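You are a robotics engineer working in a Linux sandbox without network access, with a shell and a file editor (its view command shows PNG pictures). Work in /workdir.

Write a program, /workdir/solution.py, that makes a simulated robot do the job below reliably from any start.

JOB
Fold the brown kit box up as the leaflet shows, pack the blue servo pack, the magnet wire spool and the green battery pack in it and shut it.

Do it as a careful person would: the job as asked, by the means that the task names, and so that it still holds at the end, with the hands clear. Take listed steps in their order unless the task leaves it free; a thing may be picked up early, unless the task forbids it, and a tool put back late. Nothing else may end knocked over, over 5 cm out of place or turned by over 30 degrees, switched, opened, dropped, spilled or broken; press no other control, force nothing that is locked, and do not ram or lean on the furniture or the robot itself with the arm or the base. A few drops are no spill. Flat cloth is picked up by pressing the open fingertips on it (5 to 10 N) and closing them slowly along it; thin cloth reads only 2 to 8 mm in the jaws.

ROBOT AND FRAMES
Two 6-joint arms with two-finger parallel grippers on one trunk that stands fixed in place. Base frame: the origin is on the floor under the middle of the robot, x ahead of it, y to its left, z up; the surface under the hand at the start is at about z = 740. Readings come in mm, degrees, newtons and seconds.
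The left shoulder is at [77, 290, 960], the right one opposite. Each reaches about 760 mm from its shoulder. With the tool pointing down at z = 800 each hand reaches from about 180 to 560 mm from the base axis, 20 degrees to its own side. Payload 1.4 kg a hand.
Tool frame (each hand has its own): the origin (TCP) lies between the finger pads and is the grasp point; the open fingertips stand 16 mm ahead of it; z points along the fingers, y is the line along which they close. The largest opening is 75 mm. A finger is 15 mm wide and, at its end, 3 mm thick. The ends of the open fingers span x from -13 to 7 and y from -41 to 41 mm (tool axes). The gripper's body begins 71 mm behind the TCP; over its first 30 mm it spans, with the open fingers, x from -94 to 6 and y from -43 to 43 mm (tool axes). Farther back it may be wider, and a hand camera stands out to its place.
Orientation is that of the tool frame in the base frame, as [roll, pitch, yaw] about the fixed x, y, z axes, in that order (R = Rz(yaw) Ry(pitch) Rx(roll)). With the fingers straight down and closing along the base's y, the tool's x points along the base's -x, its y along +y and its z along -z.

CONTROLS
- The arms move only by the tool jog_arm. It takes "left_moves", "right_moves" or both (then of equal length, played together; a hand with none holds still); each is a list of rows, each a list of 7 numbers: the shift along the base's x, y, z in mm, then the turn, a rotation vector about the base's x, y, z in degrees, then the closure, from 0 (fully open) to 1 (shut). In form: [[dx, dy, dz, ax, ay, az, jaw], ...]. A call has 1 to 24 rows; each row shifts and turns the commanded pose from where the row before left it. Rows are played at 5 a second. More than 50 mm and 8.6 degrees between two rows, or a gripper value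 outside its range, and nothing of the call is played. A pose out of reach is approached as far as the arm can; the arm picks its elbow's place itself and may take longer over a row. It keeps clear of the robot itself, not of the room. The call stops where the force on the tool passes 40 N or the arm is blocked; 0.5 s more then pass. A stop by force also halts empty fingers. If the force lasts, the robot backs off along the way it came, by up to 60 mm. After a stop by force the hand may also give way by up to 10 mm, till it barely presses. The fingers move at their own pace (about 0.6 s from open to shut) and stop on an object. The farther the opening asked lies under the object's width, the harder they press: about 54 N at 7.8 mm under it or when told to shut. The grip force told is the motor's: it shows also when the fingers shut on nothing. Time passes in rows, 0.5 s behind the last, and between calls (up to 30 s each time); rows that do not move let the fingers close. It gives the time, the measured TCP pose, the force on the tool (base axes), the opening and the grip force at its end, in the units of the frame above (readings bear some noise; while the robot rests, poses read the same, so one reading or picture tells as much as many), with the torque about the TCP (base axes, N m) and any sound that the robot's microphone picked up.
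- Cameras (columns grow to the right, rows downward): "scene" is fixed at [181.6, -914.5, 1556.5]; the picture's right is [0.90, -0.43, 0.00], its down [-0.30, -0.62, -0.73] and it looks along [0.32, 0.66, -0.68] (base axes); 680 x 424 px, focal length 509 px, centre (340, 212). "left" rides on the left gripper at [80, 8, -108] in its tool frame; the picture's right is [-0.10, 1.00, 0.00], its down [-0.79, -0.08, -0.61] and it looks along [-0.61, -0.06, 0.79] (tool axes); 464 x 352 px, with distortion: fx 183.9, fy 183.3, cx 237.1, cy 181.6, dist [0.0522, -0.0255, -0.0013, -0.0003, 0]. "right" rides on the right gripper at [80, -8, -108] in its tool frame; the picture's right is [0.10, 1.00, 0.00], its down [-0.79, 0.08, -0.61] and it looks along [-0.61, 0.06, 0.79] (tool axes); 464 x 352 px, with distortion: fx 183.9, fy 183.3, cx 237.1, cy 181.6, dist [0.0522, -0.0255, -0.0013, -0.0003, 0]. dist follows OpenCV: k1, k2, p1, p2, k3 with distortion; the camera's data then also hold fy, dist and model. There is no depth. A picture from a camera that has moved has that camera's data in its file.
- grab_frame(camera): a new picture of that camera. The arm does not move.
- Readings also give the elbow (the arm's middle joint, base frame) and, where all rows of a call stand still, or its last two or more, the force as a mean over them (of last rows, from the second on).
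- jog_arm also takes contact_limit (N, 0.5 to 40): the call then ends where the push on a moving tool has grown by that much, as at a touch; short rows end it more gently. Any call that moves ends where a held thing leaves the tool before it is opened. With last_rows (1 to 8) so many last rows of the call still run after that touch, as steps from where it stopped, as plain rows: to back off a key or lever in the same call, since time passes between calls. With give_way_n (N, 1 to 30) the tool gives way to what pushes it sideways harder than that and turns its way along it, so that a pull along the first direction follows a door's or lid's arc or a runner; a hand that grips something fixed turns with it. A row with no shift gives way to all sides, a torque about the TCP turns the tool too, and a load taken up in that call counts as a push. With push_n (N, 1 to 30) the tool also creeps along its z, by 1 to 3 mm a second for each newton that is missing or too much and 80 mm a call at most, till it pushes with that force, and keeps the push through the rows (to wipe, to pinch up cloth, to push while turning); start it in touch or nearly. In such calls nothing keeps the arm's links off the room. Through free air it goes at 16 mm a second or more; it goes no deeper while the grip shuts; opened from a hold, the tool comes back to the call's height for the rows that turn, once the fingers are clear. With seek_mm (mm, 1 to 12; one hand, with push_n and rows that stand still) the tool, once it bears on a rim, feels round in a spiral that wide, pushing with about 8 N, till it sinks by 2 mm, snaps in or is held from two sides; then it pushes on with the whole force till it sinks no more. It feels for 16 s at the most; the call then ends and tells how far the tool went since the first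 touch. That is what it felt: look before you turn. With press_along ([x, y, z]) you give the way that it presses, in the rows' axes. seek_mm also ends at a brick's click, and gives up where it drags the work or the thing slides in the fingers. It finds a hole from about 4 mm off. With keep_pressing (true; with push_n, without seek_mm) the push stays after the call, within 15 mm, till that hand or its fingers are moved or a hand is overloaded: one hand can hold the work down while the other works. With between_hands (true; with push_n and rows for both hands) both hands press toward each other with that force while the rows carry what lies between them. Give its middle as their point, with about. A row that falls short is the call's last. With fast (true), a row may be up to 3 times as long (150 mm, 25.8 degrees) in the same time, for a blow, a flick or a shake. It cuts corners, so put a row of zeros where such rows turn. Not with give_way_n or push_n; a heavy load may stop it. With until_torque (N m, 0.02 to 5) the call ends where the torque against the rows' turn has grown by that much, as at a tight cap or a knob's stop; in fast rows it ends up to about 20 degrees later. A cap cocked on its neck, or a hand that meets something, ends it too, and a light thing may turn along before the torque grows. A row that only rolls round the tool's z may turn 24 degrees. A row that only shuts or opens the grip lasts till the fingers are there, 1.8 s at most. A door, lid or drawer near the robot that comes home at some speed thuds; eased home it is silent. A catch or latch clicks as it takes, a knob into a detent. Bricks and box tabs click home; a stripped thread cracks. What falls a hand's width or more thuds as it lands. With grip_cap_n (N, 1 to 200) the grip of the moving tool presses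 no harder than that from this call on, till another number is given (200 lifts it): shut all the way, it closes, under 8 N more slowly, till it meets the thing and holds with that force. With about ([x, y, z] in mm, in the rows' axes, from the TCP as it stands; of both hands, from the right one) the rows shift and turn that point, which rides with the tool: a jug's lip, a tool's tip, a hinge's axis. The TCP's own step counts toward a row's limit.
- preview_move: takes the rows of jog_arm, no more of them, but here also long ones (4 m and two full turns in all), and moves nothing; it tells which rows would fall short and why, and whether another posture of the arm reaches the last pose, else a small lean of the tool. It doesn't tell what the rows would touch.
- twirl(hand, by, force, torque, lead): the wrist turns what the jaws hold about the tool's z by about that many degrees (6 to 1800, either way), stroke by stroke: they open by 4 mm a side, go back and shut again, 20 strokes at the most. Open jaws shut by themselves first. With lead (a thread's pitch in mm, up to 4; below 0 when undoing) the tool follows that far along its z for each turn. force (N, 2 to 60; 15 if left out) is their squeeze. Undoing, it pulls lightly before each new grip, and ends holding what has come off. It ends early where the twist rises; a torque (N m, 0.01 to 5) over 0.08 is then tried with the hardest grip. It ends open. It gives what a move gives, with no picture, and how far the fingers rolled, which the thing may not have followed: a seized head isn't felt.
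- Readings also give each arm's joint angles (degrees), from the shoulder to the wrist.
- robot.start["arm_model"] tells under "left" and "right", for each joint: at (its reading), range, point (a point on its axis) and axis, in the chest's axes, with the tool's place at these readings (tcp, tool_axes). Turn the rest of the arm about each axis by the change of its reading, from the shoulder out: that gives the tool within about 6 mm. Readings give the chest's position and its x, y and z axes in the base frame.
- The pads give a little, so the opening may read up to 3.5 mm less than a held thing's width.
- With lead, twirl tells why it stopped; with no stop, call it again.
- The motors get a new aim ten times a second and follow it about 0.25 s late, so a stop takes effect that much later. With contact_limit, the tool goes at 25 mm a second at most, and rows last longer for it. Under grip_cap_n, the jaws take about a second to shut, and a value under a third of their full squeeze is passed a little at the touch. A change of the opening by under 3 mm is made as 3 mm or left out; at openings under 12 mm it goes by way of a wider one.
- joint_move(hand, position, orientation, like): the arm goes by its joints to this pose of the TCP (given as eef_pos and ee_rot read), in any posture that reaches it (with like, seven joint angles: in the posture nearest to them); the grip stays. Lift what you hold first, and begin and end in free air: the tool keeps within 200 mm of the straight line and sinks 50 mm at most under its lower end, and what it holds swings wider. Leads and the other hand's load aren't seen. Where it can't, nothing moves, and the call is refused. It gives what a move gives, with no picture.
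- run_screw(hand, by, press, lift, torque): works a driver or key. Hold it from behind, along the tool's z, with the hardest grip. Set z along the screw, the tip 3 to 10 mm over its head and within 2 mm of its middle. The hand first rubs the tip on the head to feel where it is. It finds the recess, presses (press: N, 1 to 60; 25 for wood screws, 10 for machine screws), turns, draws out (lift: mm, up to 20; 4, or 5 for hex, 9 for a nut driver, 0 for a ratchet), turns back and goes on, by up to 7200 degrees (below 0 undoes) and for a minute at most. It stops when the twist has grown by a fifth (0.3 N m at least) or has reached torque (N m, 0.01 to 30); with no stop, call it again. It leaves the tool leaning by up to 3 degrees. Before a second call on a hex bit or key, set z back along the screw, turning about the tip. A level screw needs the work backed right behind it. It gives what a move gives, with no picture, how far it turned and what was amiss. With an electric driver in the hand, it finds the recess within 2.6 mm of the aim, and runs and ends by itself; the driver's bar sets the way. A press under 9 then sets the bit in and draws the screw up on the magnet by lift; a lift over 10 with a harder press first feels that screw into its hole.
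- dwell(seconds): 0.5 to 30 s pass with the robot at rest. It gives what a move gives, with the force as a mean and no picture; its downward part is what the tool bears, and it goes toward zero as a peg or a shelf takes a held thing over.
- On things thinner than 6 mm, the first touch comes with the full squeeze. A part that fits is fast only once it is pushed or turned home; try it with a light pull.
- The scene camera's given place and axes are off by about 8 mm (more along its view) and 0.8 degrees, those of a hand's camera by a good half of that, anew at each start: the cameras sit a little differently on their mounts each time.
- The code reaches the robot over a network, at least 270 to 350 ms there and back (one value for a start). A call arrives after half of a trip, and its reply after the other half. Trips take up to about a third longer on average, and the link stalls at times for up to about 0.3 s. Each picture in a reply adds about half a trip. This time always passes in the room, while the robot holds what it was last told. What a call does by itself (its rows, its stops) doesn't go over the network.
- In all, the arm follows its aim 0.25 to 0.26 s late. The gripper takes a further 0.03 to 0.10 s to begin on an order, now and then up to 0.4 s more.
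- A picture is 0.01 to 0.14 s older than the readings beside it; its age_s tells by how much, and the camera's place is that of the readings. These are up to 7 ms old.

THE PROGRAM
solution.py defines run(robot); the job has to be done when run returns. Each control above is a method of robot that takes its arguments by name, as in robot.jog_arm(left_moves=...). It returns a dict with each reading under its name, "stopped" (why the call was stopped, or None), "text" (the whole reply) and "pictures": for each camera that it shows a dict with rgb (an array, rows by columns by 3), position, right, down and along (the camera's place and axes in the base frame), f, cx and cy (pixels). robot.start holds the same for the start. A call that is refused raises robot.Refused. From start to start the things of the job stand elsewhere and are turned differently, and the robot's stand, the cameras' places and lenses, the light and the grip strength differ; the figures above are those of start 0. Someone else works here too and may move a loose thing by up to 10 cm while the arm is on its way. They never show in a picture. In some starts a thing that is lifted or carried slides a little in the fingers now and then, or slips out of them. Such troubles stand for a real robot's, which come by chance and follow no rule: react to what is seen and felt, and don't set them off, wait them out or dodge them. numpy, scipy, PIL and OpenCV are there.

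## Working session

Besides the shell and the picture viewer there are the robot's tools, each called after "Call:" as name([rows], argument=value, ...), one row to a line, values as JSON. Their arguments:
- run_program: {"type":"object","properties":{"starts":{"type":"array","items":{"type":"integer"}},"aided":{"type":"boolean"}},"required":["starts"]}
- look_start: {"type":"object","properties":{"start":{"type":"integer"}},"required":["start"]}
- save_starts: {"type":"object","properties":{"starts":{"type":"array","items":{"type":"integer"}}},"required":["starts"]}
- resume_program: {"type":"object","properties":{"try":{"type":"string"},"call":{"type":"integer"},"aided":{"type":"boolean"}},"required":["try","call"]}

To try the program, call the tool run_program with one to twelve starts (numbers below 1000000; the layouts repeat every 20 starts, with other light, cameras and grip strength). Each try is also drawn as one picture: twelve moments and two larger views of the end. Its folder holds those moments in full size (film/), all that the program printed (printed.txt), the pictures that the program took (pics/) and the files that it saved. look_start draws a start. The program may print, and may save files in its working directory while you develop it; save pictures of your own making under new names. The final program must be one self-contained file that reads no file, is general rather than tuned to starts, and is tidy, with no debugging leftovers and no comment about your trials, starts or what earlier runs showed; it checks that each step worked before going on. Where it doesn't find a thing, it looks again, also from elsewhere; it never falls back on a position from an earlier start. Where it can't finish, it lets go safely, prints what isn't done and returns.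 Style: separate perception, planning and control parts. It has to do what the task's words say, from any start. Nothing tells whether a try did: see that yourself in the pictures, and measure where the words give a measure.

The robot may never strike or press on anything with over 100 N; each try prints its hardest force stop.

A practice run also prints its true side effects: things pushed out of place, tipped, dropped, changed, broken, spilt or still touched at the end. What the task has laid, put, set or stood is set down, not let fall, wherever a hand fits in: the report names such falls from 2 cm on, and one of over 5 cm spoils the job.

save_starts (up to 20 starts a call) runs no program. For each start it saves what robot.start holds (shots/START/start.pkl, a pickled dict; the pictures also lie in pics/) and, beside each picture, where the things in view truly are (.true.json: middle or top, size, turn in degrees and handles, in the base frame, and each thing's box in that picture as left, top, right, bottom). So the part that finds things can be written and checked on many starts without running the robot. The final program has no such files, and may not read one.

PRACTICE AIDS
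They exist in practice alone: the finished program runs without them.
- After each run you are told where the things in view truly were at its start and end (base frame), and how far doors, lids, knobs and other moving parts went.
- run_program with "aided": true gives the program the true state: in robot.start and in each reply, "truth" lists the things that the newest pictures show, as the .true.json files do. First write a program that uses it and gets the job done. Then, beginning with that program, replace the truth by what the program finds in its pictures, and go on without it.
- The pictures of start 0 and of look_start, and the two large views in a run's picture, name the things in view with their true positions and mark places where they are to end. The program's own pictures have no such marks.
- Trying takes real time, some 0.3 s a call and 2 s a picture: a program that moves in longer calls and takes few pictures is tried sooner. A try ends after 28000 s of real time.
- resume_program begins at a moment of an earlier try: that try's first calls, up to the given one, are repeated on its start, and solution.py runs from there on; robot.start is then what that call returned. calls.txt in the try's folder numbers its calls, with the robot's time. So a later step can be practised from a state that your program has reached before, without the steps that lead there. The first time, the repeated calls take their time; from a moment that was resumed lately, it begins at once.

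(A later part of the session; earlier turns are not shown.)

View /workdir/runs/056_start15/film.png

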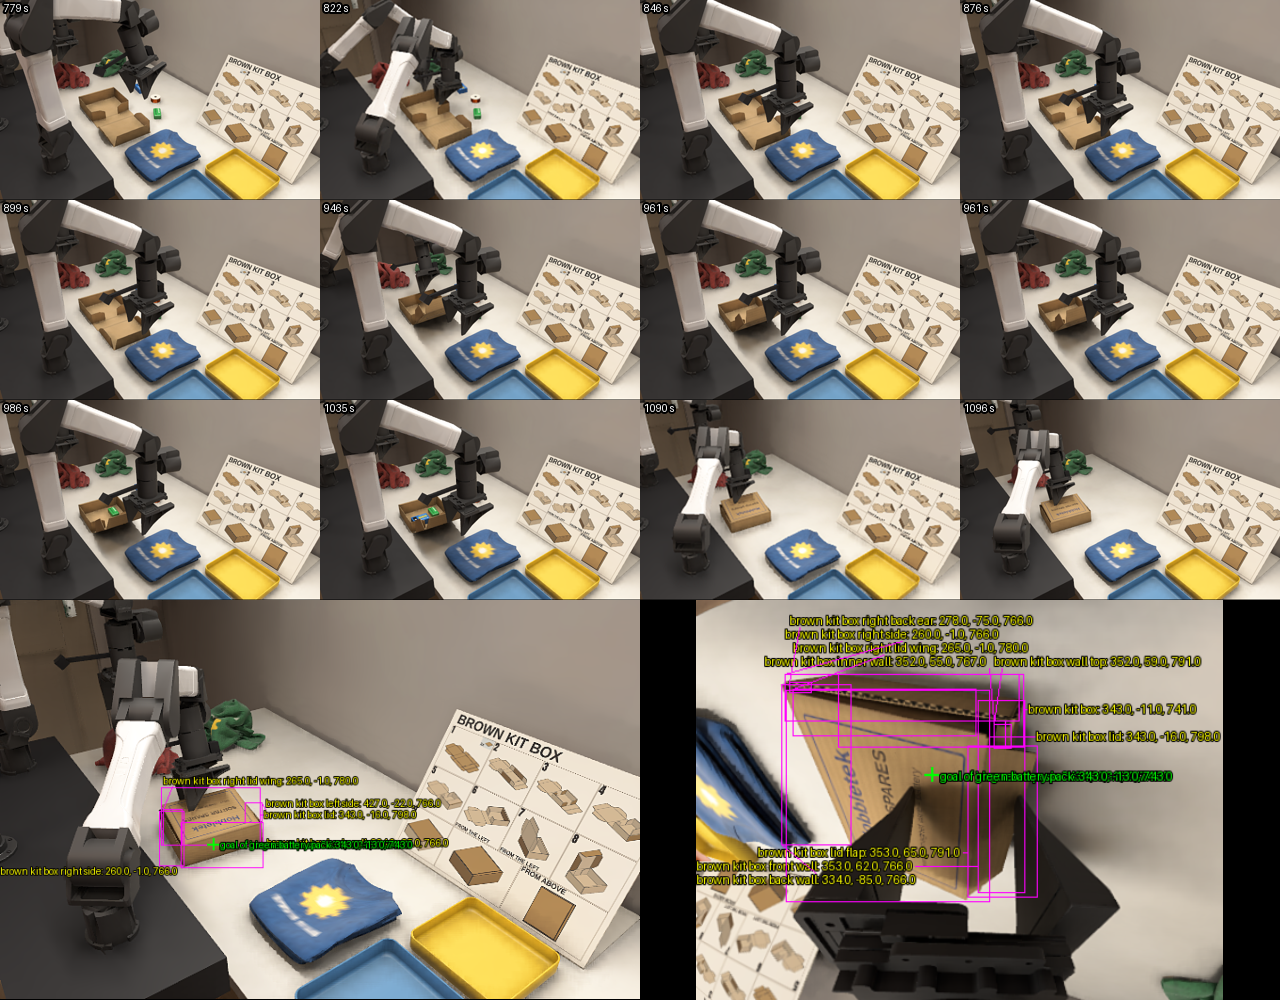

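```bash
cd /workdir; ./o | cut -c1-220
```

```text
far wing r [  0.    1.1 -10. ] room18
8 far wing start 79 inside 42 found -4.7 slope -1 to 79/0 [93] B(365,44,742)-3/0 fwin
9    lifted w42/50 [103] B(365,44,742)-3/0 fwin
10    bent w8/11 0.0 [170] B(365,44,742)-3/0 fwin
12 creased [98] B(365,45,741)-3/0 fwin
near wing r [180.    2.8  -9.7] room24
17 near wing start 71 inside 42 found -4.8 slope 0 to 71/0 [71] B(365,45,742)-3/0 nwin
18    lifted w44/55 [79] B(365,45,742)-3/0 nwin
19    bent w8/11 1.8 [166] B(365,45,742)-3/0 nwin
21 creased [91] B(365,45,741)-3/0 nwin
r [  0. -23.] room8 | l [  0.   -0.8   9.8 -13.6  -0.   22.4] room13
28 grip r g[ -23.  -262.7   17.4] e[ 0.1  0.8 -1. ] F[-2.1  0.4  2.2] w3 [?,-0,90,98,91,89,88] B(365,45,741)-3/0 flap
29 4 r g[ -23.  -261.2   29.8] e[ 0.2 -1.4 -2.6] F[ 0.4  1.5 -3.4] w3 [?,1,90,98,91,89,88] B(365,45,741)-3/0 flap
30 20 r g[ -23.  -246.9   77.5] e[ 0.2 -0.5  2.7] F[-2.5 -1.  -1. ] w3 [?,9,87,98,91,89,88] B(365,45,741)-3/0 flap
31 36 r g[ -23.  -223.6  121.4] e[ 0.7 -0.5  2.8] F[-1.   0.1 -3.3] w3 [26,11,76,?,91,89,88] B(365,45,741)-3/0 flap
32 52 r g[ -23.  -189.   159.7] e[0.5 0.4 3.7] F[-3.3 -3.1 -3.6] w3 [43,11,59,?,91,89,88] B(365,45,741)-3/0 flap
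33 opened r g[ -23.  -201.5  159.9] e[ 0.8 -1.9 -1.2] F[ 4.3  2.8 -1.7] w3 [44,8,18,?,91,89,88] B(365,44,741)-3/0 flap
34 let go r g[ -23.  -242.5  128.6] e[9.2 2.  0.3] F[ 0.  -0.8 -1.5] w60 [16,-0,63,?,91,89,88] B(364,44,741)-3/0 iw=9
35 behind r g[ -23.  -252.8   16.6] e[-5.6 -0.8 -0. ] F[ 0.6 -0.6  1.3] w75 [?,-0,63,98,91,89,88] B(364,44,741)-3/0 flap
37 34.888888888888886 r g[ -23.  -217.7   83.4] e[4.7 3.7 2.5] F[-0.   0.7 -1.8] w75 [?,4,63,98,91,89,88] B(364,44,741)-3/0 flap
38 61.0 r g[ -23.  -160.6  139.7] e[2.5 4.1 1. ] F[ 0.8 -0.3 -2.7] w75 [54,10,63,?,91,89,88] B(364,44,741)-3/0 flap
39 87.11111111111111 r g[-23.  -90.9 163.5] e[0.5 4.4 1.9] F[-3.3 -3.1 -0.2] w75 [80,9,63,?,91,89,89] B(364,44,741)-3/0 flap
40 108.0 r g[-23.  -40.6 159.4] e[-0.9  1.9  1.3] F[-3.9 -4.8 -1.2] w75 [90,18,63,?,91,90,90] B(364,44,741)-3/0 flap
42 released r g[ -23.  -193.   185.3] e[ 5.8 -0.1  0. ] F[-0.3  0.9 -1.9] w75 [40,5,63,98,91,89,88] B(364,44,741)-3/0 iw=9
51 dragged l g[-77.4 347.4 184. ] e[-1.3  2.5  1.2] F[ 3.3 -0.3  0.5] w74 B(344,-1,741)-4/0 flap=63 lid=4 nwing=91 fwing=98 bw=38 wt=83 nbe=88 fw=90
green battery pack r [180.    7.9   0.2   0.1] room25 | r [ 0.  -0.5] room19
57 down r g[ 528.7 -127.1    4.1] e[3.7 2.7 3. ] F[-0.2 -0.7  1.5] w56 [ B(344,-1,741)-4/0 fbe=
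58 grip r g[ 528.7 -127.1    4. ] e[3.3 2.  1.1] F[-1.9 -0.5  2.7] w32 [ B(344,-1,741)-4/0 fbe=
62 laid r g[40.  -2.5  6.7] e[0.4 0.2 2.9] F[-1.  -1.3  6.7] w32 [ B(344,-1,741)-4/0 fs=8
[37.7 -8.4 14. ]
blue servo pack l [  0. -22.   7.   6.] room17 | l [ 0. -5.] room-7
71 down l g[598.4  99.5   8.1] e[-1.3 -0.9  0.5] F[-0.8  0.2  1.5] w69 [ B(343,-6,741)-5/0 flap
72 grip l g[598.4  99.5   6.7] e[-0.3 -1.5  0.4] F[0.9 0.  2.8] w45 [ B(343,-6,741)-5/0 flap
73 staged l g[511.6 130.4  74. ] e[ 4.2 -2.3  2.7] F[ 0.3 -0.7 -1.8] w68 [ B(343,-6,741)-5/0 flap
blue servo pack l [180.    0.1   0.    0. ] room38 | l [ 0. -0.] room11
80 down l g[512.3 138.7   4. ] e[ 1.4 -1.6  3.1] F[-0.3 -0.7  2.5] w68 [ B(343,-6,741)-5/0 flap
81 grip l g[512.3 138.7   4. ] e[0.3 0.5 1. ] F[-1.2  0.   2.4] w44 [ B(343,-6,741)-5/0 flap
85 laid l g[-33.7 -30.    6.7] e[1.6 0.1 2.9] F[0.3 0.7 6. ] w44 [ B(343,-6,741)-5/0 nbe=
[-29.6 -28.7  15. ]
magnet wire spool r [ 0.  32.1 -0.4  6.1] room25 | r [  0.  -30.4] room17
94 down r g[598.9 -18.6   4.3] e[0.  0.8 1.4] F[-0.5 -0.6  2.4] w72 [ B(343,-6,741)-5/0 fs=8
95 grip r g[598.9 -18.6   4.2] e[-0.  -0.2 -2.1] F[-2.6 -0.2  3.8] w47 [ B(343,-6,741)-5/0 fs=8
99 laid r g[-21.5  28.9   6.7] e[ 0.8 -2.7 -0.8] F[-0.6 -1.   6.6] w47 [ B(343,-6,741)-5/0 iw=9
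[-19.1  23.4  14. ]
r [  0. -35.] room-17
105 90.0 r g[-35.  -82.7 164.1] e[0.  3.3 1.1] F[-3.6 -2.2 -1.7] w75 [82,10,47,95,91,89,89] B(343,-10,741)-7/0 fla
106 125.0 r g[-35.  -14.5 138.6] e[-0.5  3.5  2.6] F[-3.7 -4.5 -0.6] w75 [?,34,48,95,91,?,90] B(343,-10,741)-7/0 fla
107 135.0 r g[-35.   -3.7 123.3] e[-0.1  1.1  2.4] F[-3.3 -4.   0.2] w72 [90,43,48,95,91,?,90] B(343,-10,741)-7/0 fla
108 145.0 r g[-35.    3.8 107. ] e[-0.5  2.1  2.5] F[-3.  -4.1  1. ] w69 [90,53,48,95,91,?,90] B(343,-10,741)-7/0 fla
109 156.0 r g[-35.    8.1  88.8] e[-0.1  3.5  2.7] F[-2.8 -3.7  0.6] w69 [90,64,48,95,91,?,90] B(344,-10,741)-7/0 fla
110 droop 35 r g[-35.    8.1  88.8] e[ 1.3  6.5 -1.1] F[-3.1 -4.1  1.1] w69 [?,68,48,95,91,?,90] B(344,-10,741)-7/0 fla
111 droop 55 r g[-35.    8.1  88.8] e[ 1.1  6.5 -0.7] F[-3.7 -5.   0.3] w61 [?,68,61,95,91,?,90] B(344,-11,741)-7/0 fla
112 droop 75 r g[-35.    8.1  88.8] e[ 1.6  9.8 -1.5] F[-4.8 -5.5  0.2] w54 [?,70,70,95,91,?,90] B(344,-11,741)-7/0 fla
113 droop 90 r g[-35.    8.1  88.8] e[ 2.  11.5 -1.4] F[-3.7 -5.7  0.8] w46 [?,73,77,95,91,?,90] B(344,-11,741)-7/0 fla
115 162 r g[-35.   11.6  80. ] e[ 1.9 11.9 -3.7] F[-4.6 -6.4  0.6] w49 [?,78,71,95,91,?,90] B(344,-11,741)-7/0 fla
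116 166 r g[-35.   13.5  73.9] e[2.1 9.9 0.9] F[-4.9 -6.9  2.3] w52 [?,79,70,95,91,?,90] B(344,-11,741)-7/0 fla
117 169 r g[-35.   14.6  69.2] e[2.  9.1 3.9] F[-2.7 -5.3  2.8] w52 [?,80,68,95,91,?,90] B(344,-11,741)-7/0 fla
119 NOTE [('right hand out of reach, approached as far as the arm can', 'row 1 (row 1: joint 4 at its end (1 is at the shoulder); short by 4.0 mm and 0.0 degrees)')]
119 open r g[-35.   14.6  69.2] e[ 1.4 -0.2  5.2] F[-3.7 -6.3  2.3] w58 [?,81,66,95,91,?,90] B(344,-11,741)-7/0 fla
120 down r g[-35.   16.5  51.9] e[ 0.7  0.4 12.4] F[-1.6 -3.6  9.6] w70 [?,83,57,95,91,?,90] B(343,-11,741)-7/0 wt=
121 pressed r g[-35.   16.5  51.9] e[-0.4 -0.9 10.2] F[ 4.7  6.6 20. ] w71 [?,83,56,95,91,?,90] B(343,-11,741)-7/0 wt=
123 NOTE [('right hand out of reach, approached as far as the arm can', 'row 3 (row 3: joint 4 at its end (1 is at the shoulder); short by 23.0 mm and 1.0 degrees)')]
ABORT Stopped('the right hand fell short: row 3 (row 3: joint 4 at its end (1 is at the shoulder); short by 23.0 mm and 1.0 degrees)')
end 1095.3
```

```bash
cd /workdir; cat src/a_geom.py src/b_kin.py src/c_box.py src/e_plan.py
```

```text
"""Fold the kit box, pack the three parts in it and shut it.

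Units are mm, degrees and newtons.  The box frame has its origin on the table under the middle of the box's
floor; its x points to the far side wall and its y to the front (the wall that is rolled over).
"""
import re
from dataclasses import dataclass

import cv2
import numpy as np
from scipy.spatial.transform import Rotation

# =====================================================================================================
# Geometry
# =====================================================================================================

TABLE_Z = 740.0
X, Y, Z = np.eye(3)
ZERO = np.zeros(3)
DOWN = np.diag([-1.0, 1.0, -1.0])


class Failed(Exception):
    """A step of the job could not be done."""


def vec(*values):
    return np.array(values, float)


def cos(angle):
    return np.cos(np.radians(angle))


def sin(angle):
    return np.sin(np.radians(angle))


def wrap(angle, period=360.0):
    return (angle + period / 2) % period - period / 2


def norm(v):
    return np.linalg.norm(v, axis=-1)


def heading(v):
    return np.degrees(np.arctan2(v[..., 1], v[..., 0]))


def turn(axis, angle=1.0):
    """Rotation matrices for the rotation vectors axis * angle."""
    w = np.asarray(axis, float) * np.asarray(angle, float)[..., None]
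    return Rotation.from_rotvec(w.reshape(-1, 3), degrees=True).as_matrix().reshape(w.shape + (3,))


def turn_of(matrix):
    return Rotation.from_matrix(matrix).as_rotvec(degrees=True)


def apply(matrix, v):
    return np.einsum("...ij,...j->...i", matrix, v)


def tool_axes(yaw, tilt=ZERO):
    """Fingers down and turned by yaw, then the hand's top leant along the level vector tilt by its length."""
    return turn(np.cross(Z, tilt)) @ turn(Z, yaw) @ DOWN


@dataclass
class Frame:
    """A level frame, given in the base frame."""
    origin: np.ndarray
    yaw: float

    @property
    def axes(self):
        return turn(Z, self.yaw)

    def to_base(self, p):
        return self.origin + apply(self.axes, p)

    def from_base(self, p):
        return apply(self.axes.T, p - self.origin)


BASE = Frame(vec(0, 0, TABLE_Z), 0.0)


# =====================================================================================================
# The arms: kinematics, compliance and the room they take up.  All of it works on stacks of poses.
# =====================================================================================================

SHOULDER = {"left": vec(60, 300, 960), "right": vec(60, -300, 960)}
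WRIST_TO_TCP = vec(44, 0, 166.25)
UPPER_ARM, FOREARM, WRIST_LINK = vec(0, 0, 264), vec(-60, 0, 245), vec(0, 0, 74)
JOINT_LOW, JOINT_HIGH = vec(-140, -88, 2, -88, -88, -118), vec(140, 118, 175, 88, 88, 118)
JOINT_STIFFNESS = vec(76, 76, 76, 13, 13, 10)       # N m / rad
JOINT_FRICTION = vec(0.25, 1.2, 0.8, 0.9, 0.55, 0.5)  # lag in degrees
SHELF_FRONT, SHELF_BOTTOM, SHELF_TOP = 160.0, 792.0, 864.0

# Balls that outline an arm: link (0 tool, 1 and 2 wrist, 3 forearm, 4 upper arm), centre in its axes, radius.
BALL_PAIRS = [(0, -5, 40, 29, 6), (0, 6, 51, -29, 6), (0, 1, 60, -66, 5), (0, -54, 55, -28, 3), (0, -95, 14, -101, 3),
              (0, -52, 63, -76, 3), (0, -91, 59, -59, 5), (0, -21, 30, -23, 6), (2, -84, 20, -4, 12),
              (2, -9, 19, -71, 29), (3, -15, 27, -12, 21), (3, 63, 21, -242, 37), (3, 15, 42, -215, 40)]
BALL_SINGLES = [(0, -16, 7, -115, 17), (0, -44, -2, -92, 10), (0, 95, 2, -125, 10), (0, 39, -4, -127, 4),
                (0, 90, -4, -107, 4), (0, -89, 8, -62, 8), (1, -3, 1, 12, 30), (1, -4, -1, -15, 29), (2, 11, 0, 32, 21),
                (2, -68, 0, 11, 29), (2, -67, -1, -21, 31), (2, 0, 0, -58, 46), (2, -39, 0, -29, 31),
                (3, -13, 1, 6, 32), (3, -2, 0, -32, 43), (3, 0, 0, -89, 35), (3, 0, 0, -135, 32), (3, 0, 0, -185, 30),
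                (4, 3, 0, -54, 45), (4, 2, 1, -110, 36)]
BALLS = np.vstack([BALL_PAIRS, np.multiply(BALL_PAIRS, [1, 1, -1, 1, 1]), BALL_SINGLES]).astype(float)
BEHIND_FINGERS = (BALLS[:, 0] > 0) | (BALLS[:, 3] < -50)
BALL_REACH = (BALLS[:, 4:] + BALLS[:, 4]).astype(np.float32)


def solve_joints(hand, position, axes):
    """Joint angles for TCP poses, and roughly how many mm are left to the end of the arm's range."""
    wrist = position - apply(axes, WRIST_TO_TCP) - SHOULDER[hand]
    swing = heading(wrist)
    m = turn(Z, -swing) @ axes
    pitch = np.degrees(np.arctan2(m[..., 0, 2], m[..., 2, 2])) % 360
    r = norm(wrist[..., :2]) - 20 - WRIST_LINK[2] * sin(pitch)
    z = wrist[..., 2] - WRIST_LINK[2] * cos(pitch)
    upper, fore = norm(UPPER_ARM), norm(FOREARM)
    bend = np.arccos(np.clip((r * r + z * z - upper ** 2 - fore ** 2) / (2 * upper * fore), -1, 1))
    lift = np.degrees(np.arctan2(r, z) - np.arctan2(fore * np.sin(bend), upper + fore * np.cos(bend)))
    elbow = np.degrees(bend + np.arctan2(-FOREARM[0], FOREARM[2]))
    q = np.stack([swing, lift, elbow, pitch - lift - elbow, -np.degrees(np.arcsin(np.clip(m[..., 1, 2], -1, 1))),
                  np.degrees(np.arctan2(m[..., 1, 0], m[..., 1, 1]))], -1)
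    return q, np.minimum(upper + fore - np.hypot(r, z), joint_room(q))


def joint_room(q):
    return 2 * np.minimum(q - JOINT_LOW, JOINT_HIGH - q).min(-1)


def link_frames(hand, q):
    """Places and axes of the six joints' links, from the shoulder out."""
    axes = [turn(Z, q[..., 0])]
    for axis, k in ((Y, 1), (Y, 2), (Y, 3), (X, 4), (Z, 5)):
        axes.append(axes[-1] @ turn(axis, q[..., k]))
    places = [SHOULDER[hand] + 0 * q[..., :3]]
    for link, offset in zip(axes, (20 * X, UPPER_ARM, FOREARM, WRIST_LINK, ZERO)):
        places.append(places[-1] + apply(link, offset))
    return places, axes


def tcp_pose(hand, q):
    places, axes = link_frames(hand, q)
    return places[5] + apply(axes[5], WRIST_TO_TCP), axes[5]


def deflection(hand, q, point, force, torque=ZERO):
    """How far the joints' aim has to lie beyond q for the hand to push with this force at this place."""
    places, axes = link_frames(hand, q)
    torques = [np.sum(link[..., k] * (np.cross(point - place, force) + torque), -1)
               for place, link, k in zip(places, axes, (2, 1, 1, 1, 0, 2))]
    return np.degrees(np.stack(torques, -1) / 1000 / JOINT_STIFFNESS)


def ball_centres(hand, q):
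    places, axes = link_frames(hand, q)
    origins = np.stack([places[5] + apply(axes[5], WRIST_TO_TCP), places[4], places[4], places[3], places[2]], -2)
    link = BALLS[:, 0].astype(int)
    return origins[..., link, :] + apply(np.stack(axes[:0:-1], -3)[..., link, :, :], BALLS[:, 1:4])


def room_to_shelf(centres):
    ahead = np.maximum(centres[..., 0] - SHELF_FRONT, -20)
    beside = np.maximum(centres[..., 2] - SHELF_TOP, SHELF_BOTTOM - centres[..., 2])
    gap = np.where(beside > 0, np.hypot(np.maximum(ahead, 0), beside), np.maximum(ahead, beside))
    return (gap - BALLS[:, 4]).min(-1)


def room_between(a, b):
    a, b = ((centres - SHOULDER["left"]).astype(np.float32) for centres in (a, b))
    square = (a * a).sum(-1)[..., :, None] + (b * b).sum(-1)[..., None, :] - 2 * a @ np.swapaxes(b, -1, -2)
    return (np.sqrt(np.abs(square)) - BALL_REACH).min((-1, -2))


# =====================================================================================================
# The box
# =====================================================================================================

CARD = 2.7


# =====================================================================================================
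# Planning: where and how the hands stand for a step
# =====================================================================================================

FINGERTIP = vec(4, 0, 16)
FULL_GAP = 75.0
HOVER = 72.0           # height at which a fingertip clears the walls
AMPLE_ROOM = 24.0
MOST_LEAD = 110.0      # the robot takes an aim much farther from the tool than this for a blocked arm
HANDS = ("left", "right")


def other_hand(hand):
    return "left" if hand == "right" else "right"


@dataclass
class Pose:
    """A point of the hand at a place (box frame), where it pushes with a force."""
    place: np.ndarray
    axes: np.ndarray
    point: np.ndarray
    gap: float = 0.0
    force: np.ndarray = None

    @property
    def push(self):
        return ZERO if self.force is None else self.force

    def raised(self, height):
        return Pose(self.place * vec(1, 1, 0) + height * Z, self.axes, self.point, self.gap)


@dataclass
class Stance:
    """A hand, the values chosen for its step, the room that is left, and the balls that its arm passes through."""
    hand: str
    values: tuple
    room: float
    balls: np.ndarray


def finger_point(axes, direction, gap):
    """The tip (tool frame) of the finger that stands on this side of the hand."""
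    side = np.sign(np.sum(axes[..., 1] * direction, -1))
    return FINGERTIP + side[..., None] * Y * gap / 2


def finger_outline(gap):
    """Points on the wedge-shaped fingers, in the tool frame, leaving out the very tips."""
    return vec(*[(7 - share * 1.15 * h, side * (gap / 2 + back * (3 + 0.36 * h)), 16 - h)
                 for h in (14, 28, 42, 56, 70, 85) for share in (0, 0.5, 1) for side in (-1, 1) for back in (0, 1)])


def room_to_blocks(points, radii, blocks):
    """Clearance of clouds of balls from the table and from blocks (x0, x1, y0, y1, top) that stand on it."""
    room = (points[..., 2] - radii).min(-1)
    for x0, x1, y0, y1, top in blocks:
        beyond = np.stack([np.maximum(x0 - points[..., 0], points[..., 0] - x1),
                           np.maximum(y0 - points[..., 1], points[..., 1] - y1), points[..., 2] - top], -1)
        room = np.minimum(room, (norm(np.maximum(beyond, 0)) + np.minimum(beyond.max(-1), 0) - radii).min(-1))
    return 2 * room + 12


def assess(hand, frame, pose, blocks=()):
    """The room that a pose leaves, and the balls that outline the arm as it is aimed and as it stands."""
    tcp = pose.place - apply(pose.axes, pose.point)
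    q, room = solve_joints(hand, frame.to_base(tcp), frame.axes @ pose.axes)
    aim = q + deflection(hand, q, frame.to_base(pose.place), apply(frame.axes, pose.push))
    balls = ball_centres(hand, np.stack([aim, q]))
    fingers = tcp[..., None, :] + apply(pose.axes[..., None, :, :], finger_outline(pose.gap))
    lead = norm(tcp_pose(hand, aim)[0] - frame.to_base(tcp))
    rooms = [room + 10, joint_room(aim), *room_to_shelf(balls), AMPLE_ROOM + (MOST_LEAD - 15 - lead) / 4,
             room_to_blocks(fingers, 0, blocks),
             room_to_blocks(frame.from_base(balls[1][..., BEHIND_FINGERS, :]), BALLS[BEHIND_FINGERS, 4], blocks)]
    return np.min(rooms, 0), balls


def search(rate, low, high, rounds=4):
    """The best values within bounds, by repeated sampling; rate gives (room, cost) for a stack of values."""
    random = np.random.default_rng(0)
    count = 20 + 20 * len(low)
    values = random.uniform(low, high, (2 * count, len(low)))
    for _ in range(rounds):
        room, cost = rate(values)
        merit = np.minimum(room, AMPLE_ROOM) - cost
        order = np.argsort(-merit)[:count // 8]
        best = values[order]
        values = np.vstack([best, np.clip(best[random.integers(len(best) // 2, size=count)]
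                                          + random.normal(size=(count, len(low))) * 0.7 * best.std(0), low, high)])
    return best[0], room[order[0]], merit[order[0]]


def choose(frame, poses, ranges, kinds=(0,), hands=HANDS, blocks=(), avoid=None):
    """The stance with the most room.  poses(kind, *values) lists the poses of the step; each value has a range
    (least, best, most, the room that it is worth to stay at the best)."""
    low, best, high, worth = vec(*ranges).T

    def rate(hand, kind, values):
        room, balls = zip(*[assess(hand, frame, pose, blocks) for pose in poses(kind, *values.T)])
        if avoid is not None:
            room += tuple(room_between(own, other[:, None]).min(0) for own in balls for other in avoid)
        cost = (worth * ((values - best) / np.maximum(high - best, best - low)) ** 2).sum(-1)
        return np.min(room, 0), cost

    options = [(*search(lambda values: rate(hand, kind, values), low, high), hand, kind) for hand in hands for kind in kinds]
    values, room, _, hand, kind = max(options, key=lambda option: option[2])
    values = (kind, *map(np.asarray, values))
    return Stance(hand, values, room, np.array([assess(hand, frame, pose)[1] for pose in poses(*values)]))


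def scaled(v, share):
    return np.asarray(share)[..., None] * v


@dataclass(frozen=True)
class Crease:
    """A crease that is folded from the flat.  spot is its middle, out points along the flap."""
    panel: str
    spot: np.ndarray
    out: np.ndarray
    length: float
    half_span: float
    overfold: float
    light_grip: float = 8.0
    firm_grip: float = 16.0

    @property
    def along(self):
        return np.cross(Z, self.out)

    def radial(self, angle):
        return self.out * cos(angle) + Z * sin(angle)

    def normal(self, angle):
        return Z * cos(angle) - self.out * sin(angle)

    def pose(self, facing, slide, roll, inside, lean, gap, force=None):
        """The jaws across the crease, the inner fingertip on the card, the hand leant the way that the flap folds."""
        axes = turn(self.out, roll) @ tool_axes(heading(self.along) + facing)
        place = self.spot - inside * self.out + scaled(self.along, slide) + CARD * Z
        return Pose(place, turn(-self.along, lean) @ axes, finger_point(axes, -self.out, gap), gap, force)

    def poses(self, *values):
        inside = FULL_GAP - 8 - self.length
        return [self.pose(*values, inside, 0, FULL_GAP).raised(HOVER), self.pose(*values, inside, 0, FULL_GAP, -24 * Z - 6 * self.out),
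                self.pose(*values, 10, 40, 50, -22 * Z - 6 * self.out), self.pose(*values, inside + 10, 47, 25, -14 * Z)]

    def plan(self, frame, blocks=()):
        return choose(frame, self.poses, [(-self.half_span, 0, self.half_span, 1), (-28, 0, 28, 7)], (0, 180), blocks=blocks)


EAR_OVERFOLD = 166.0


@dataclass(frozen=True)
class Ear:
    """An ear of a standing side wall; side and end tell at which corner of the box."""
    panel: str
    side: int
    end: int

    def pose(self, facing, head_start, angle, wall=86.0, gap=0.0):
        """The ear between the fingers.  The hand may begin turned ahead of the ear, to spare its wrist."""
        sense = self.side * self.end
        tilt = turn(self.side * Y, 90 - wall)
        away = self.end * facing > 0
        place = vec(0, self.end * 71.2, 29) + apply(turn(Z, sense * angle), self.end * (42 if away else 50) * Y)
        axes = tool_axes(facing + sense * np.maximum(min(angle, 158), head_start))
        return Pose(vec(self.side * 84, 0, 0) + apply(tilt, place), tilt @ axes, FINGERTIP, gap)

    def poses(self, *values):
        return [self.pose(*values, 0).raised(HOVER)] + [self.pose(*values, angle) for angle in (0, 45, 75, 105, 135, EAR_OVERFOLD)]

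    def plan(self, frame, hand):
        return choose(frame, self.poses, [(0, 0, 45, 10)], (90, -90), [hand])


class Roll:
    """The front wall is raised by one finger, and the other takes the creased inner wall down over the ears."""
    crease = Crease("front wall", vec(0, 74.5, CARD / 2), Y, 52, 12, 90)
    lean = 38.0

    def pose(self, facing, slide, roll, place, lean, gap, force=None):
        axes = turn(Y, roll) @ tool_axes(facing)
        return Pose(place + scaled(X, slide), turn(-X, lean) @ axes, finger_point(axes, Y, gap), gap, force)

    def raising(self, values, angle, extra=0.0):
        c = self.crease
        corner = c.spot + c.length * c.radial(angle) - CARD / 2 * c.normal(angle)
        overlap = min(max(corner[2] - 1, 0) / cos(self.lean), 21)
        force = (np.interp(angle, (20, 50, 80), (3.5, 4, 5.5)) + extra) * c.normal(angle) - np.interp(angle, (20, 65), (5, 1)) * c.radial(angle)
        return self.pose(*values, corner - overlap * c.radial(max(angle, 90 - self.lean)), self.lean, FULL_GAP, force)

    def beside(self, values, angle):
        pose = self.raising(values, angle)
        return Pose(pose.place + np.interp(angle, (0, 30), (32, 14)) * Y, pose.axes, pose.point, pose.gap)

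    def tucking(self, values, share, extra=0.0):
        out, height, lean, gap, push, down = (np.interp(share, range(7), steps) for steps in (
            (84, 83, 81, 78, 76.5, 76, 76), (31, 30, 29, 27, 20, 10, 9), (self.lean, self.lean, 20, 0, 0, 0, 10),
            (FULL_GAP, 54, 46, 35, 26, 24, 9), (5, 4, 3, 3, 3, 2, 0), (0, 1, 5, 7, 5, 2, 0)))
        return self.pose(*values, vec(0, out, height), lean, gap, -(push + extra) * Y - down * Z)

    def poses(self, *values):
        return [self.beside(values, 0).raised(HOVER), self.beside(values, 0), self.raising(values, 0), self.raising(values, 50),
                self.tucking(values, 1), self.tucking(values, 5)]

    def plan(self, frame, blocks=()):
        return choose(frame, self.poses, [(-10, 0, 10, 4), (-20, 0, 20, 10)], (0, 180), blocks=blocks)


class Lid:
    """The back wall and the lid.  angle is the sum of their folds; the back wall stops at a right angle."""

    @staticmethod
    def radial(angle):
        return vec(0, -cos(angle), sin(angle))

    @staticmethod
    def normal(angle):
        return vec(0, sin(angle), cos(angle))

    def corner(self, angle):
        wall = min(max(angle - 8, 0.8 * angle), 90)
        return vec(0, -74.5, CARD / 2) + 49.2 * self.radial(wall) + 139 * self.radial(angle)

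    def lifting(self, values, angle, gap=0.0):
        """The standing flap between the jaws."""
        facing, slide = values
        lean = min(angle, 24)
        force = (1.0 * self.normal(angle) + 3.0 * self.radial(angle)) * (angle > 0)
        return Pose(self.corner(angle) + 16 * self.normal(lean) + scaled(X, slide), turn(-X, lean) @ tool_axes(facing), FINGERTIP, gap, force)

    def pushing(self, values, angle, clear=0.0):
        """The lid's front corner between the open jaws, with the hind finger on its outside."""
        facing, slide = values
        lean, overlap, gap = (np.interp(angle, (52, 110, 156), steps) for steps in ((-38, -30, -16), (25, 25, 48), (75, 75, 68)))
        axes = turn(-X, lean) @ tool_axes(facing)
        place = self.corner(angle) - overlap * self.radial(max(angle, 52)) - (CARD / 2 + clear) * self.normal(max(angle, 52))
        return Pose(place + scaled(X, slide), axes, finger_point(axes, -Y, gap), gap, 1.5 * self.normal(angle) * (clear == 0))

    def tucking(self, values, angle, droop):
        """The hind finger on the lid and the other on the flap, which points down by droop."""
        facing, slide = values
        hind = self.corner(angle) - 48 * self.radial(angle) - CARD / 2 * self.normal(angle)
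        span = self.corner(angle) + 28 * self.radial(180 + droop) - CARD / 2 * self.normal(180 + droop) - hind
        axes = turn(-X, np.degrees(np.arctan2(-span[2], span[1]))) @ tool_axes(facing)
        return Pose(hind + scaled(X, slide), axes, finger_point(axes, -Y, norm(span)), norm(span), 2 * self.normal(angle))

    def plan(self, frame, poses):
        return choose(frame, lambda *values: poses(values), [(-35, 0, 35, 4)], (0, 180), ["right"])


@dataclass(frozen=True)
class Part:
    """A thing to be packed: its length, width and height, and its place and heading in the box."""
    name: str
    size: tuple
    berth: tuple
    round: bool = False

    def span(self, facing):
        return self.size[0] if facing % 180 else self.size[1]

    def grip(self, place, yaw, lean, cross, gap):
        """The jaws astride the part.  The hand leans about the line of closing, and a little across it."""
        ahead = apply(turn(Z, yaw), -X)
        axes = turn(ahead, cross) @ tool_axes(yaw) @ turn(Y, -lean)
        tips = place - scaled(ahead, 8 * np.tan(np.radians(lean - 25))) + scaled(Z, 4 + gap / 2 * np.abs(sin(cross)))
        return Pose(tips, axes, FINGERTIP, gap)

    def taking(self, place, yaw, facing, lean, cross, spin):
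        gap = min(self.span(facing) + 24, FULL_GAP)
        return self.grip(place, yaw + facing + spin, lean, cross, gap)

    def plan_taking(self, place, yaw, blocks, hands=HANDS, most_lean=52):
        def poses(*values):
            pose = self.taking(place, yaw, *values)
            return [pose.raised(HOVER), pose]

        spin = 180 if self.round else 6
        ranges = [(-25, 0, most_lean, 8), (-7, 0, 7, 8), (-spin, 0, spin, 0 if self.round else 3)]
        stance = choose(BASE, poses, ranges, (0,) if self.round else (0, 180), hands, blocks)
        if stance.room < 10 and not self.round:
            lengthwise = choose(BASE, poses, ranges, (90, 270), hands, blocks)
            stance = max(stance, lengthwise, key=lambda option: option.room)
        return stance

    def laying(self, lean, facing, spin):
        return self.grip(vec(*self.berth[:2], CARD), self.berth[2] + facing + spin, lean, np.array(0.0), self.size[1] + 9)

    def plan_laying(self, frame, hand, lean, blocks):
        def poses(*values):
            pose = self.laying(lean, *values)
            return [pose.raised(HOVER), pose]

        spin = 90 if self.round else 5
        return choose(frame, poses, [(-spin, 0, spin, 4)], (0, 180), [hand], blocks)


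def front_grip(facing, slide, lean, gap=0.0, force=None):
    """The rolled front wall between the jaws."""
    return Pose(vec(0, 71.2, 26) + scaled(X, slide), turn(Y, lean) @ tool_axes(facing), FINGERTIP, gap, force)


@dataclass(frozen=True)
class Hold:
    """Where the shut fingers may press the card down: within spread of a spot."""
    spot: np.ndarray
    spread: tuple
    force: float

    def poses(self, _, x, y, yaw, lean_x, lean_y):
        pose = Pose(self.spot + scaled(X, x) + scaled(Y, y) + CARD * Z, tool_axes(yaw, scaled(X, lean_x) + scaled(Y, lean_y)),
                    FINGERTIP, 0, -self.force * Z)
        return [pose.raised(HOVER), pose]

    def plan(self, frame, works, blocks=()):
        ranges = [(-s, 0, s, 3) for s in self.spread] + [(-170, 0, 170, 1), (-28, 0, 28, 4), (-28, 0, 28, 4)]
        return choose(frame, self.poses, ranges, hands=[other_hand(works[0].hand)], blocks=blocks,
                      avoid=np.vstack([work.balls for work in works]))


def plan_route(hand, start, goal, other, via):
    """Joint way points from start to goal that keep clear of the other arm's balls; None if there are none."""
    floor = min(tcp_pose(hand, q)[0][2] for q in (start, goal)) - 15
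    best, best_room = None, -np.inf
    for points in [[start, goal]] + [[start, q, goal] for q in via]:
        q = np.vstack([np.linspace(a, b, 12)[1:-1] for a, b in zip(points, points[1:])])
        balls = ball_centres(hand, q)
        room = min(room_between(balls, other).min(), room_to_shelf(balls).min(),
                   2 * (tcp_pose(hand, q)[0][:, 2].min() - floor) + 10)
        if room > best_room:
            best, best_room = points[1:], room
        if room > 12:
            break
    return best if best_room > -3 else None
```

```bash
cd /workdir; cat src/f_ctrl.py src/g_job.py
```

```text
# =====================================================================================================
# Control: soft arms that are steered by a place and a force
# =====================================================================================================

REST = {"left": (vec(290, 345, 925), tool_axes(0)), "right": (vec(290, -345, 925), tool_axes(0))}
SHORTFALL_LIMIT = 15.0


class Stopped(Exception):
    """The robot ended a move early or could not follow it."""


class Arm:
    """Collects the rows of one arm.  Places, axes and forces are given in self.frame, the box frame as this
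    arm's own camera last saw it.  The aim is set off from the goal by what friction and the force take."""

    def __init__(self, rig, hand):
        self.rig, self.hand = rig, hand
        self.frame = BASE
        self.point = FINGERTIP
        self.gap = FULL_GAP
        self.lag_up, self.lag_down = JOINT_FRICTION.copy(), -JOINT_FRICTION
        self.take_up()

    def take_up(self, command=None):
        """Start anew from the measured pose."""
        self.position, self.axes = self.measured()
        self.command = command or (self.position, self.axes)
        self.q = solve_joints(self.hand, self.position, self.axes)[0]
        self.lag = solve_joints(self.hand, *self.command)[0] - self.q
        self.force, self.torque, self.rows, self.unsure = ZERO, ZERO, [], False

    def measured(self):
        reading = self.rig.reading
        axes = Rotation.from_euler("xyz", reading[self.hand + "_ee_rot"], degrees=True).as_matrix()
        return vec(*reading[self.hand + "_eef_pos"]), axes

    @property
    def tip(self):
        position, axes = self.measured()
        return self.frame.from_base(position + axes @ self.point)

    @property
    def attitude(self):
        return self.frame.axes.T @ self.measured()[1]

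    @property
    def goal(self):
        return self.frame.from_base(self.position + self.axes @ self.point)

    @property
    def width(self):
        return self.rig.reading[self.hand + "_gripper_width"]

    @property
    def felt(self):
        return self.frame.axes.T @ vec(*self.rig.reading[self.hand + "_contact_force"])

    def move(self, place=None, axes=None, force=None, gap=None, point=None, torque=None, rows=None, step=25.0):
        """Take the working point straight to a place while all else (the torque is in N mm) changes evenly."""
        start = (self.position + self.axes @ self.point, self.force, self.torque, self.point, self.gap)
        end = (None if place is None else self.frame.to_base(place), None if force is None else self.frame.axes @ force,
               None if torque is None else self.frame.axes @ torque, point, gap)
        change = [0 * a if b is None else b - a for a, b in zip(start, end)]
        axes0, spin = self.axes, ZERO if axes is None else turn_of(self.frame.axes @ axes @ self.axes.T)
        rows = rows or int(np.ceil(max(norm(change[0]) / step, norm(spin) / 6, norm(change[1]) / 8, 1)))
        for share in np.arange(1, rows + 1) / rows:
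            place, self.force, self.torque, self.point, self.gap = (a + share * b for a, b in zip(start, change))
            self.axes = turn(spin, share) @ axes0
            self.position = place - self.axes @ self.point
            self.add_row(solve_joints(self.hand, self.position, self.axes)[0])
        return self

    def go(self, pose, **options):
        return self.move(pose.place, pose.axes, **{"force": pose.push, "gap": pose.gap, "point": pose.point, **options})

    def jaws(self, gap):
        """From the next row on, ask for this opening."""
        self.gap = float(np.clip(gap, 0, FULL_GAP))
        return self

    def shift(self, way, **options):
        return self.move(self.goal + way, **options)

    def glide(self, q):
        """Go to a posture by the joints."""
        start = self.q
        position, axes = tcp_pose(self.hand, q)
        rows = int(np.ceil(max(norm(position - self.position) / 34, np.abs(q - start).max() / 7.5, 1)))
        for share in np.arange(1, rows + 1) / rows:
            self.add_row(start + (q - start) * share)
        self.position, self.axes = position, axes
        return self

    def wait(self, rows):
        return self.move(rows=rows)

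    def add_row(self, q):
        self.lag = np.clip(self.lag + 6 * (q - self.q), self.lag_down, self.lag_up)
        self.q = q
        push = deflection(self.hand, q, self.position + self.axes @ self.point, self.force, self.torque)
        lead = norm(tcp_pose(self.hand, q + self.lag + push)[0] - tcp_pose(self.hand, q)[0])
        self.rows.append((*tcp_pose(self.hand, q + self.lag + push * min(1, MOST_LEAD / (lead + 1))), np.clip(1 - self.gap / FULL_GAP, 0, 1)))

    def learn_friction(self):
        """After a free move, fit the allowance for friction and sag to where the joints came to rest."""
        lag = self.q + self.lag - solve_joints(self.hand, *self.measured())[0]
        up, down = self.lag >= self.lag_up - 1e-6, self.lag <= self.lag_down + 1e-6
        miss = np.clip(np.where(up, lag - self.lag_up, np.where(down, lag - self.lag_down, 0)), -1, 1)
        self.lag_down = self.lag_down + np.where(down, 0.7, 0.25) * miss
        self.lag_up = np.maximum(self.lag_up + np.where(up, 0.7, 0.25) * miss, self.lag_down + 0.2)


class Rig:
    """The two arms and their link to the robot."""

    def __init__(self, robot):
        self.robot, self.reading = robot, robot.start
        self.arms = {hand: Arm(self, hand) for hand in SHOULDER}

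    def __getitem__(self, hand):
        return self.arms[hand]

    def line_up(self):
        """Let the arm with fewer rows wait, so that the next rows of both begin together."""
        count = max(len(arm.rows) for arm in self.arms.values())
        for arm in self.arms.values():
            arm.rows += [arm.rows[-1] if arm.rows else (*arm.command, 1 - arm.gap / FULL_GAP)] * (count - len(arm.rows))

    def play(self, settle=False, **options):
        """Send the collected rows; with settle, the arms end at rest in free air.  Card that slips along the
        fingers makes the robot stop as if it had lost a thing; the rest of the rows is then sent again."""
        arms = [arm for arm in self.arms.values() if arm.rows]
        count = max([len(arm.rows) + 2 * settle for arm in arms], default=0)
        aims = [{arm.hand: arm.rows[min(k, len(arm.rows) - 1)] for arm in arms} for k in range(count)]
        for arm in arms:
            arm.rows = []
        while aims:
            moves, reached = self.cut_rows(aims)
            self.reading = self.robot.jog_arm(**{hand + "_moves": rows for hand, rows in moves.items()}, **options)
            stop = self.reading["stopped"]
            if stop and "left the tool" not in stop:
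                for arm in arms:
                    arm.take_up()
                raise Stopped(stop)
            for arm in arms:
                arm.command = arm.measured() if stop else arm.command
                self.check_reach(arm)
            row = re.search(r"row (\d+)", stop or "")
            aims = aims[reached[int(row.group(1)) - 1]:] if row else aims[reached[-1] + 1:]
        for arm in arms:
            if settle and not arm.force.any() and not arm.unsure:
                arm.learn_friction()

    def cut_rows(self, aims):
        """The rows of one call, and for each row the number of the aim that it leads to."""
        moves, reached = {hand: [] for hand in aims[0]}, []
        for k, aim in enumerate(aims):
            steps = {hand: (position - self[hand].command[0], turn_of(axes @ self[hand].command[1].T), closure)
                     for hand, (position, axes, closure) in aim.items()}
            parts = int(np.ceil(max(1, *[max(norm(way) / 49, norm(spin) / 8.5) for way, spin, _ in steps.values()])))
            if len(reached) + parts > 24:
                break
            reached += [k] * parts
            for hand, (way, spin, closure) in steps.items():
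                moves[hand] += [[float(v) for v in (*way / parts, *spin / parts, closure)]] * parts
                self[hand].command = aim[hand][:2]
        return moves, reached

    def check_reach(self, arm):
        notes = [str(note) for key, note in self.reading.items() if key.startswith(arm.hand + " hand out of reach")]
        if notes:
            arm.unsure = True
            if max(map(float, re.findall(r"short by ([\d.]+) mm", notes[0])), default=0) > SHORTFALL_LIMIT:
                raise Stopped("the %s hand fell short: %s" % (arm.hand, notes[0]))

    def pin_command(self, arm):
        """Make the robot's commanded pose known again; the arm has to be in free air."""
        position, axes = arm.measured()
        position = position + 5 * Z
        orientation = Rotation.from_matrix(axes).as_euler("xyz", degrees=True)
        self.reading = self.robot.joint_move(hand=arm.hand, position=position.tolist(), orientation=orientation.tolist())
        arm.take_up((position, axes))

    def travel(self, arm, pose):
        """Carry a hand through free air to a pose in its frame, around the other arm."""
        if arm.unsure:
            self.pin_command(arm)
        arm.point, arm.gap = pose.point, pose.gap
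        goal, room = solve_joints(arm.hand, arm.frame.to_base(pose.place - pose.axes @ pose.point), arm.frame.axes @ pose.axes)
        other = self[other_hand(arm.hand)]
        balls = ball_centres(other.hand, solve_joints(other.hand, *other.command)[0])
        rest = solve_joints(arm.hand, *REST[arm.hand])[0]
        middle = (arm.q + goal) / 2
        via = [middle + vec(0, -10, 0, 10, 0, 0), (middle + rest) / 2, np.r_[(goal + rest)[:3] / 2, goal[3:]], rest]
        route = plan_route(arm.hand, arm.q, goal, balls, via)
        if room < -8 or route is None:
            raise Stopped("the %s hand finds no way to its place" % arm.hand)
        for q in route:
            arm.glide(q)
        self.play(settle=True)

    def rest(self, *arms):
        for arm in arms:
            position, axes = REST[arm.hand]
            self.travel(arm, Pose(arm.frame.from_base(position), arm.frame.axes.T @ axes, ZERO, FULL_GAP))


# =====================================================================================================
# The steps of the job
# =====================================================================================================

FAR_SIDE = Crease("far side", vec(84, 0, 0), X, 49.5, 45, 149, 8, 26)
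NEAR_SIDE = Crease("near side", vec(-84, 0, 0), -X, 49.5, 45, 149, 8, 26)
FAR_WING = Crease("far wing", vec(79.5, -208, 0), X, 41.5, 18, 172, 8, 16)
NEAR_WING = Crease("near wing", vec(-79.5, -208, 0), -X, 41.5, 18, 172, 8, 16)
FLAP = Crease("flap", vec(0, -262.7, 0), -Y, 40, 35, 168, 8, 16)
TOP = Crease("wall top", vec(0, 123.7, 0), Y, 52.3, 12, 155, 6, 14)
EARS = [Ear("far front ear", 1, 1), Ear("near front ear", -1, 1), Ear("far back ear", 1, -1), Ear("near back ear", -1, -1)]
PARTS = [Part("green battery pack", (60, 32, 22), (40, 0, 90)), Part("blue servo pack", (66, 44, 24), (-30, -30, 0)),
         Part("magnet wire spool", (48, 48, 23), (-22, 28, 90), True)]
PRESS = 20.0
SLOW = False


def lifting_path(c, inside, start, steep):
    """Angles, leans and openings that lift a flap between a planted fingertip and the other finger's pad, with its
    edge sticking to the pad, until the hand can lean no farther or the flap stands steep to the jaws."""
    angle = np.arange(start, 170.0)
    x, z = inside + c.length * cos(angle), c.length * sin(angle)
    gap = np.sqrt(np.maximum(x * x + z * z - z[0] ** 2, 1))
    lean = np.degrees(np.arctan2(z, x) - np.arctan2(z[0], gap))
    count = max(np.argmax((lean > 45) | (angle - lean > steep)), 1)
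    return angle[:count], lean[:count], gap[:count]


def bending_path(c, inside, start, first_lean):
    """The same for pushing a steep flap over by closing the jaws."""
    angle = np.linspace(start, c.overfold, 40)
    lean = np.linspace(first_lean, 42, 40)
    between = angle - lean
    on_pad = inside * cos(lean) + c.length * cos(between) + CARD * sin(between)
    on_tip = (inside * sin(angle) + CARD) / np.maximum(sin(between), 0.3)
    return angle, lean, np.minimum.accumulate(np.where(between < 90, on_pad, on_tip))


def in_rows(path):
    """A path's values at even steps that the hand can follow."""
    _, leans, gaps = path
    way = np.cumsum(np.maximum(np.diff(leans, prepend=leans[0]) / 4, -np.diff(gaps, prepend=gaps[0]) / 4))
    return [[np.interp(step, way, values) for values in path] for step in np.linspace(0, way[-1], int(way[-1]) + 2)[1:]]


class Hands:
    """What the hands can do with the card."""

    def __init__(self, rig):
        self.rig = rig

    def press_down(self, hand, pose):
        arm = self.rig[hand]
        self.rig.travel(arm, pose.raised(HOVER))
        arm.move(pose.place + 22 * Z).move(pose.place, step=10).move(force=pose.push)
        self.rig.play()
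        return arm

    def withdraw(self, *arms):
        for arm in arms:
            arm.move(force=ZERO, torque=ZERO).shift(max(HOVER - arm.goal[2], 10) * Z)
            self.rig.play()

    def pinch_up(self, c, stance, start, bend):
        """One stroke on a flap that stands at the angle start; with bend it is pushed right over."""
        rig, arm = self.rig, self.rig[stance.hand]
        reach = max(c.length * cos(start), 0) + CARD * sin(start)
        inside = 10 if start < 8 else min(FULL_GAP - 8 - reach, c.length, 38 if c is TOP else 99)
        lifting = lifting_path(c, inside, start, 55 if bend else 70)
        angle, lean, gap = (values[0] for values in lifting)
        at = lambda lean, gap, force=None: c.pose(*stance.values, inside, lean, gap, force)
        wide = min(inside + reach + 10, FULL_GAP)
        flat = start < 8
        landing = at(-2 * flat, wide)
        arm.go(landing.raised(max(arm.goal[2], 20))).go(landing.raised(15)).go(landing, step=7).wait(1)
        arm.move(force=-PRESS * Z - 3 * c.out, torque=5 * flat * wide * c.along)
        arm.jaws(gap - 6).move(point=at(0, gap).point, rows=4)
        rig.play(grip_cap_n=16)
        slope = np.degrees(np.arcsin(arm.attitude[2, 1])) * np.sign(arm.attitude[:, 1] @ c.out)
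        DEV(c.panel, 'start %.0f inside %.0f found %.1f slope %.0f to %.0f/%.0f' % (start, inside, arm.width - gap, slope, lifting[0][-1], lifting[1][-1]), WATCH())
        arm.move(torque=-330 * c.along, rows=1)
        for k, (angle, lean, gap) in enumerate(in_rows(lifting)):
            arm.go(at(lean + slope * (1 - lean / 60), gap, -PRESS * Z - 3 * c.out), gap=max(gap - 12, 0), rows=1)
            if SLOW and k % 3 == 2: rig.play(grip_cap_n=c.light_grip); DEV('      %.0f/%.0f w%.0f/%.0f' % (angle, lean, arm.width, gap), WATCH())
        arm.wait(1)
        rig.play(grip_cap_n=c.light_grip)
        DEV('   lifted', 'w%.0f/%.0f' % (arm.width, gap), WATCH())
        if bend:
            for angle, lean, gap in in_rows(bending_path(c, inside, angle, lean)):
                arm.go(at(lean + slope * (1 - lean / 60), gap, -PRESS * Z - 3 * c.out), gap=min(gap - 2, arm.gap), rows=1)
            arm.wait(8)
            rig.play(grip_cap_n=c.firm_grip)
            DEV('   bent', 'w%.0f/%.0f' % (arm.width, gap), rig.reading[arm.hand + '_finger_force'], WATCH())
        rest = 0.62 * (angle - 13)
        gap = min(inside + max(c.length * cos(rest), 0) + 12, FULL_GAP)
        arm.go(at(lean * 0.8, max(arm.width + 7, gap - 15), -9 * Z), torque=ZERO, rows=3)
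        arm.go(at(6, gap).raised(8), rows=5).go(at(0, gap).raised(HOVER))
        rig.play(settle=True, grip_cap_n=200)

    def fold_ear(self, ear, stance, wall, start):
        rig, arm = self.rig, self.rig[stance.hand]
        head_start = max(float(stance.values[1]), start)
        fork = 22 + 0.45 * (head_start - start)
        at = lambda angle, wall=86.0, gap=0.0: ear.pose(*stance.values, angle, wall, gap)
        above = at(start, 88, fork)
        above.place = at(start, wall).place + ear.side * 2 * X
        arm.go(above.raised(60)).go(above, step=14)
        arm.go(at((start + head_start) / 2, 86, fork / 3), rows=2).go(at(head_start), rows=2).wait(2)
        rig.play(grip_cap_n=25)
        DEV(ear.panel, arm, WATCH())
        for angle in np.linspace(head_start, EAR_OVERFOLD, int((EAR_OVERFOLD - head_start) / 7.5) + 2)[1:]:
            arm.go(at(angle), rows=1)
        arm.wait(4)
        rig.play()
        DEV('   over', arm, WATCH())
        for angle in np.linspace(EAR_OVERFOLD, 92, 10)[1:]:
            arm.go(at(angle), rows=1)
        arm.go(at(90, 85, 26), rows=2).go(at(90, 87, 26).raised(HOVER - 5))
        rig.play(grip_cap_n=200)
        DEV('   done', WATCH())

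    def roll_over(self, stance, start):
        rig, arm, roll, values = self.rig, self.rig[stance.hand], Roll(), stance.values
        first = roll.raising(values, start)
        beside = roll.beside(values, start)
        arm.go(beside.raised(max(beside.place[2], 25))).move(first.place + 10 * Y, step=8).go(first, force=-4 * Y - 2 * Z, rows=3)
        rig.play()
        DEV('roll', arm, WATCH())
        extra, angle = 0.0, start
        for aim in (45, 62, 74):
            for angle in np.linspace(angle, aim, int(abs(aim - angle) / 6) + 2)[1:]:
                arm.go(roll.raising(values, angle, extra), rows=1)
            rig.play()
            extra += np.clip(0.15 * (arm.goal - arm.tip) @ roll.crease.normal(angle), -1.5, 1.5)
            DEV('%.0f extra %.1f' % (angle, extra), arm, WATCH())
        rig.robot.grab_frame(camera=arm.hand)
        for share, rows in ((1, 4), (1.5, 3), (2, 3), (2.5, 3), (3, 3), (3.5, 3), (4, 3), (5, 3), (5.3, 2), (5.6, 2), (6, 2)):
            arm.go(roll.tucking(values, share, extra * (share < 4)), rows=rows)
            rig.play(grip_cap_n=200); DEV(share, arm, rig.reading[arm.hand + '_finger_force'], WATCH())
        arm.move(gap=0, rows=2)
        rig.play(); DEV('shut', arm, rig.reading[arm.hand + '_finger_force'], WATCH())
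        rig.robot.grab_frame(camera=arm.hand)
        arm.go(roll.tucking(values, 5), gap=0, point=arm.point, rows=3)
        rig.play(); DEV('upright', arm, WATCH())
        arm.move(force=ZERO, rows=2).move(gap=24, rows=3).shift(60 * Z)
        rig.play(); DEV('released', WATCH())
```

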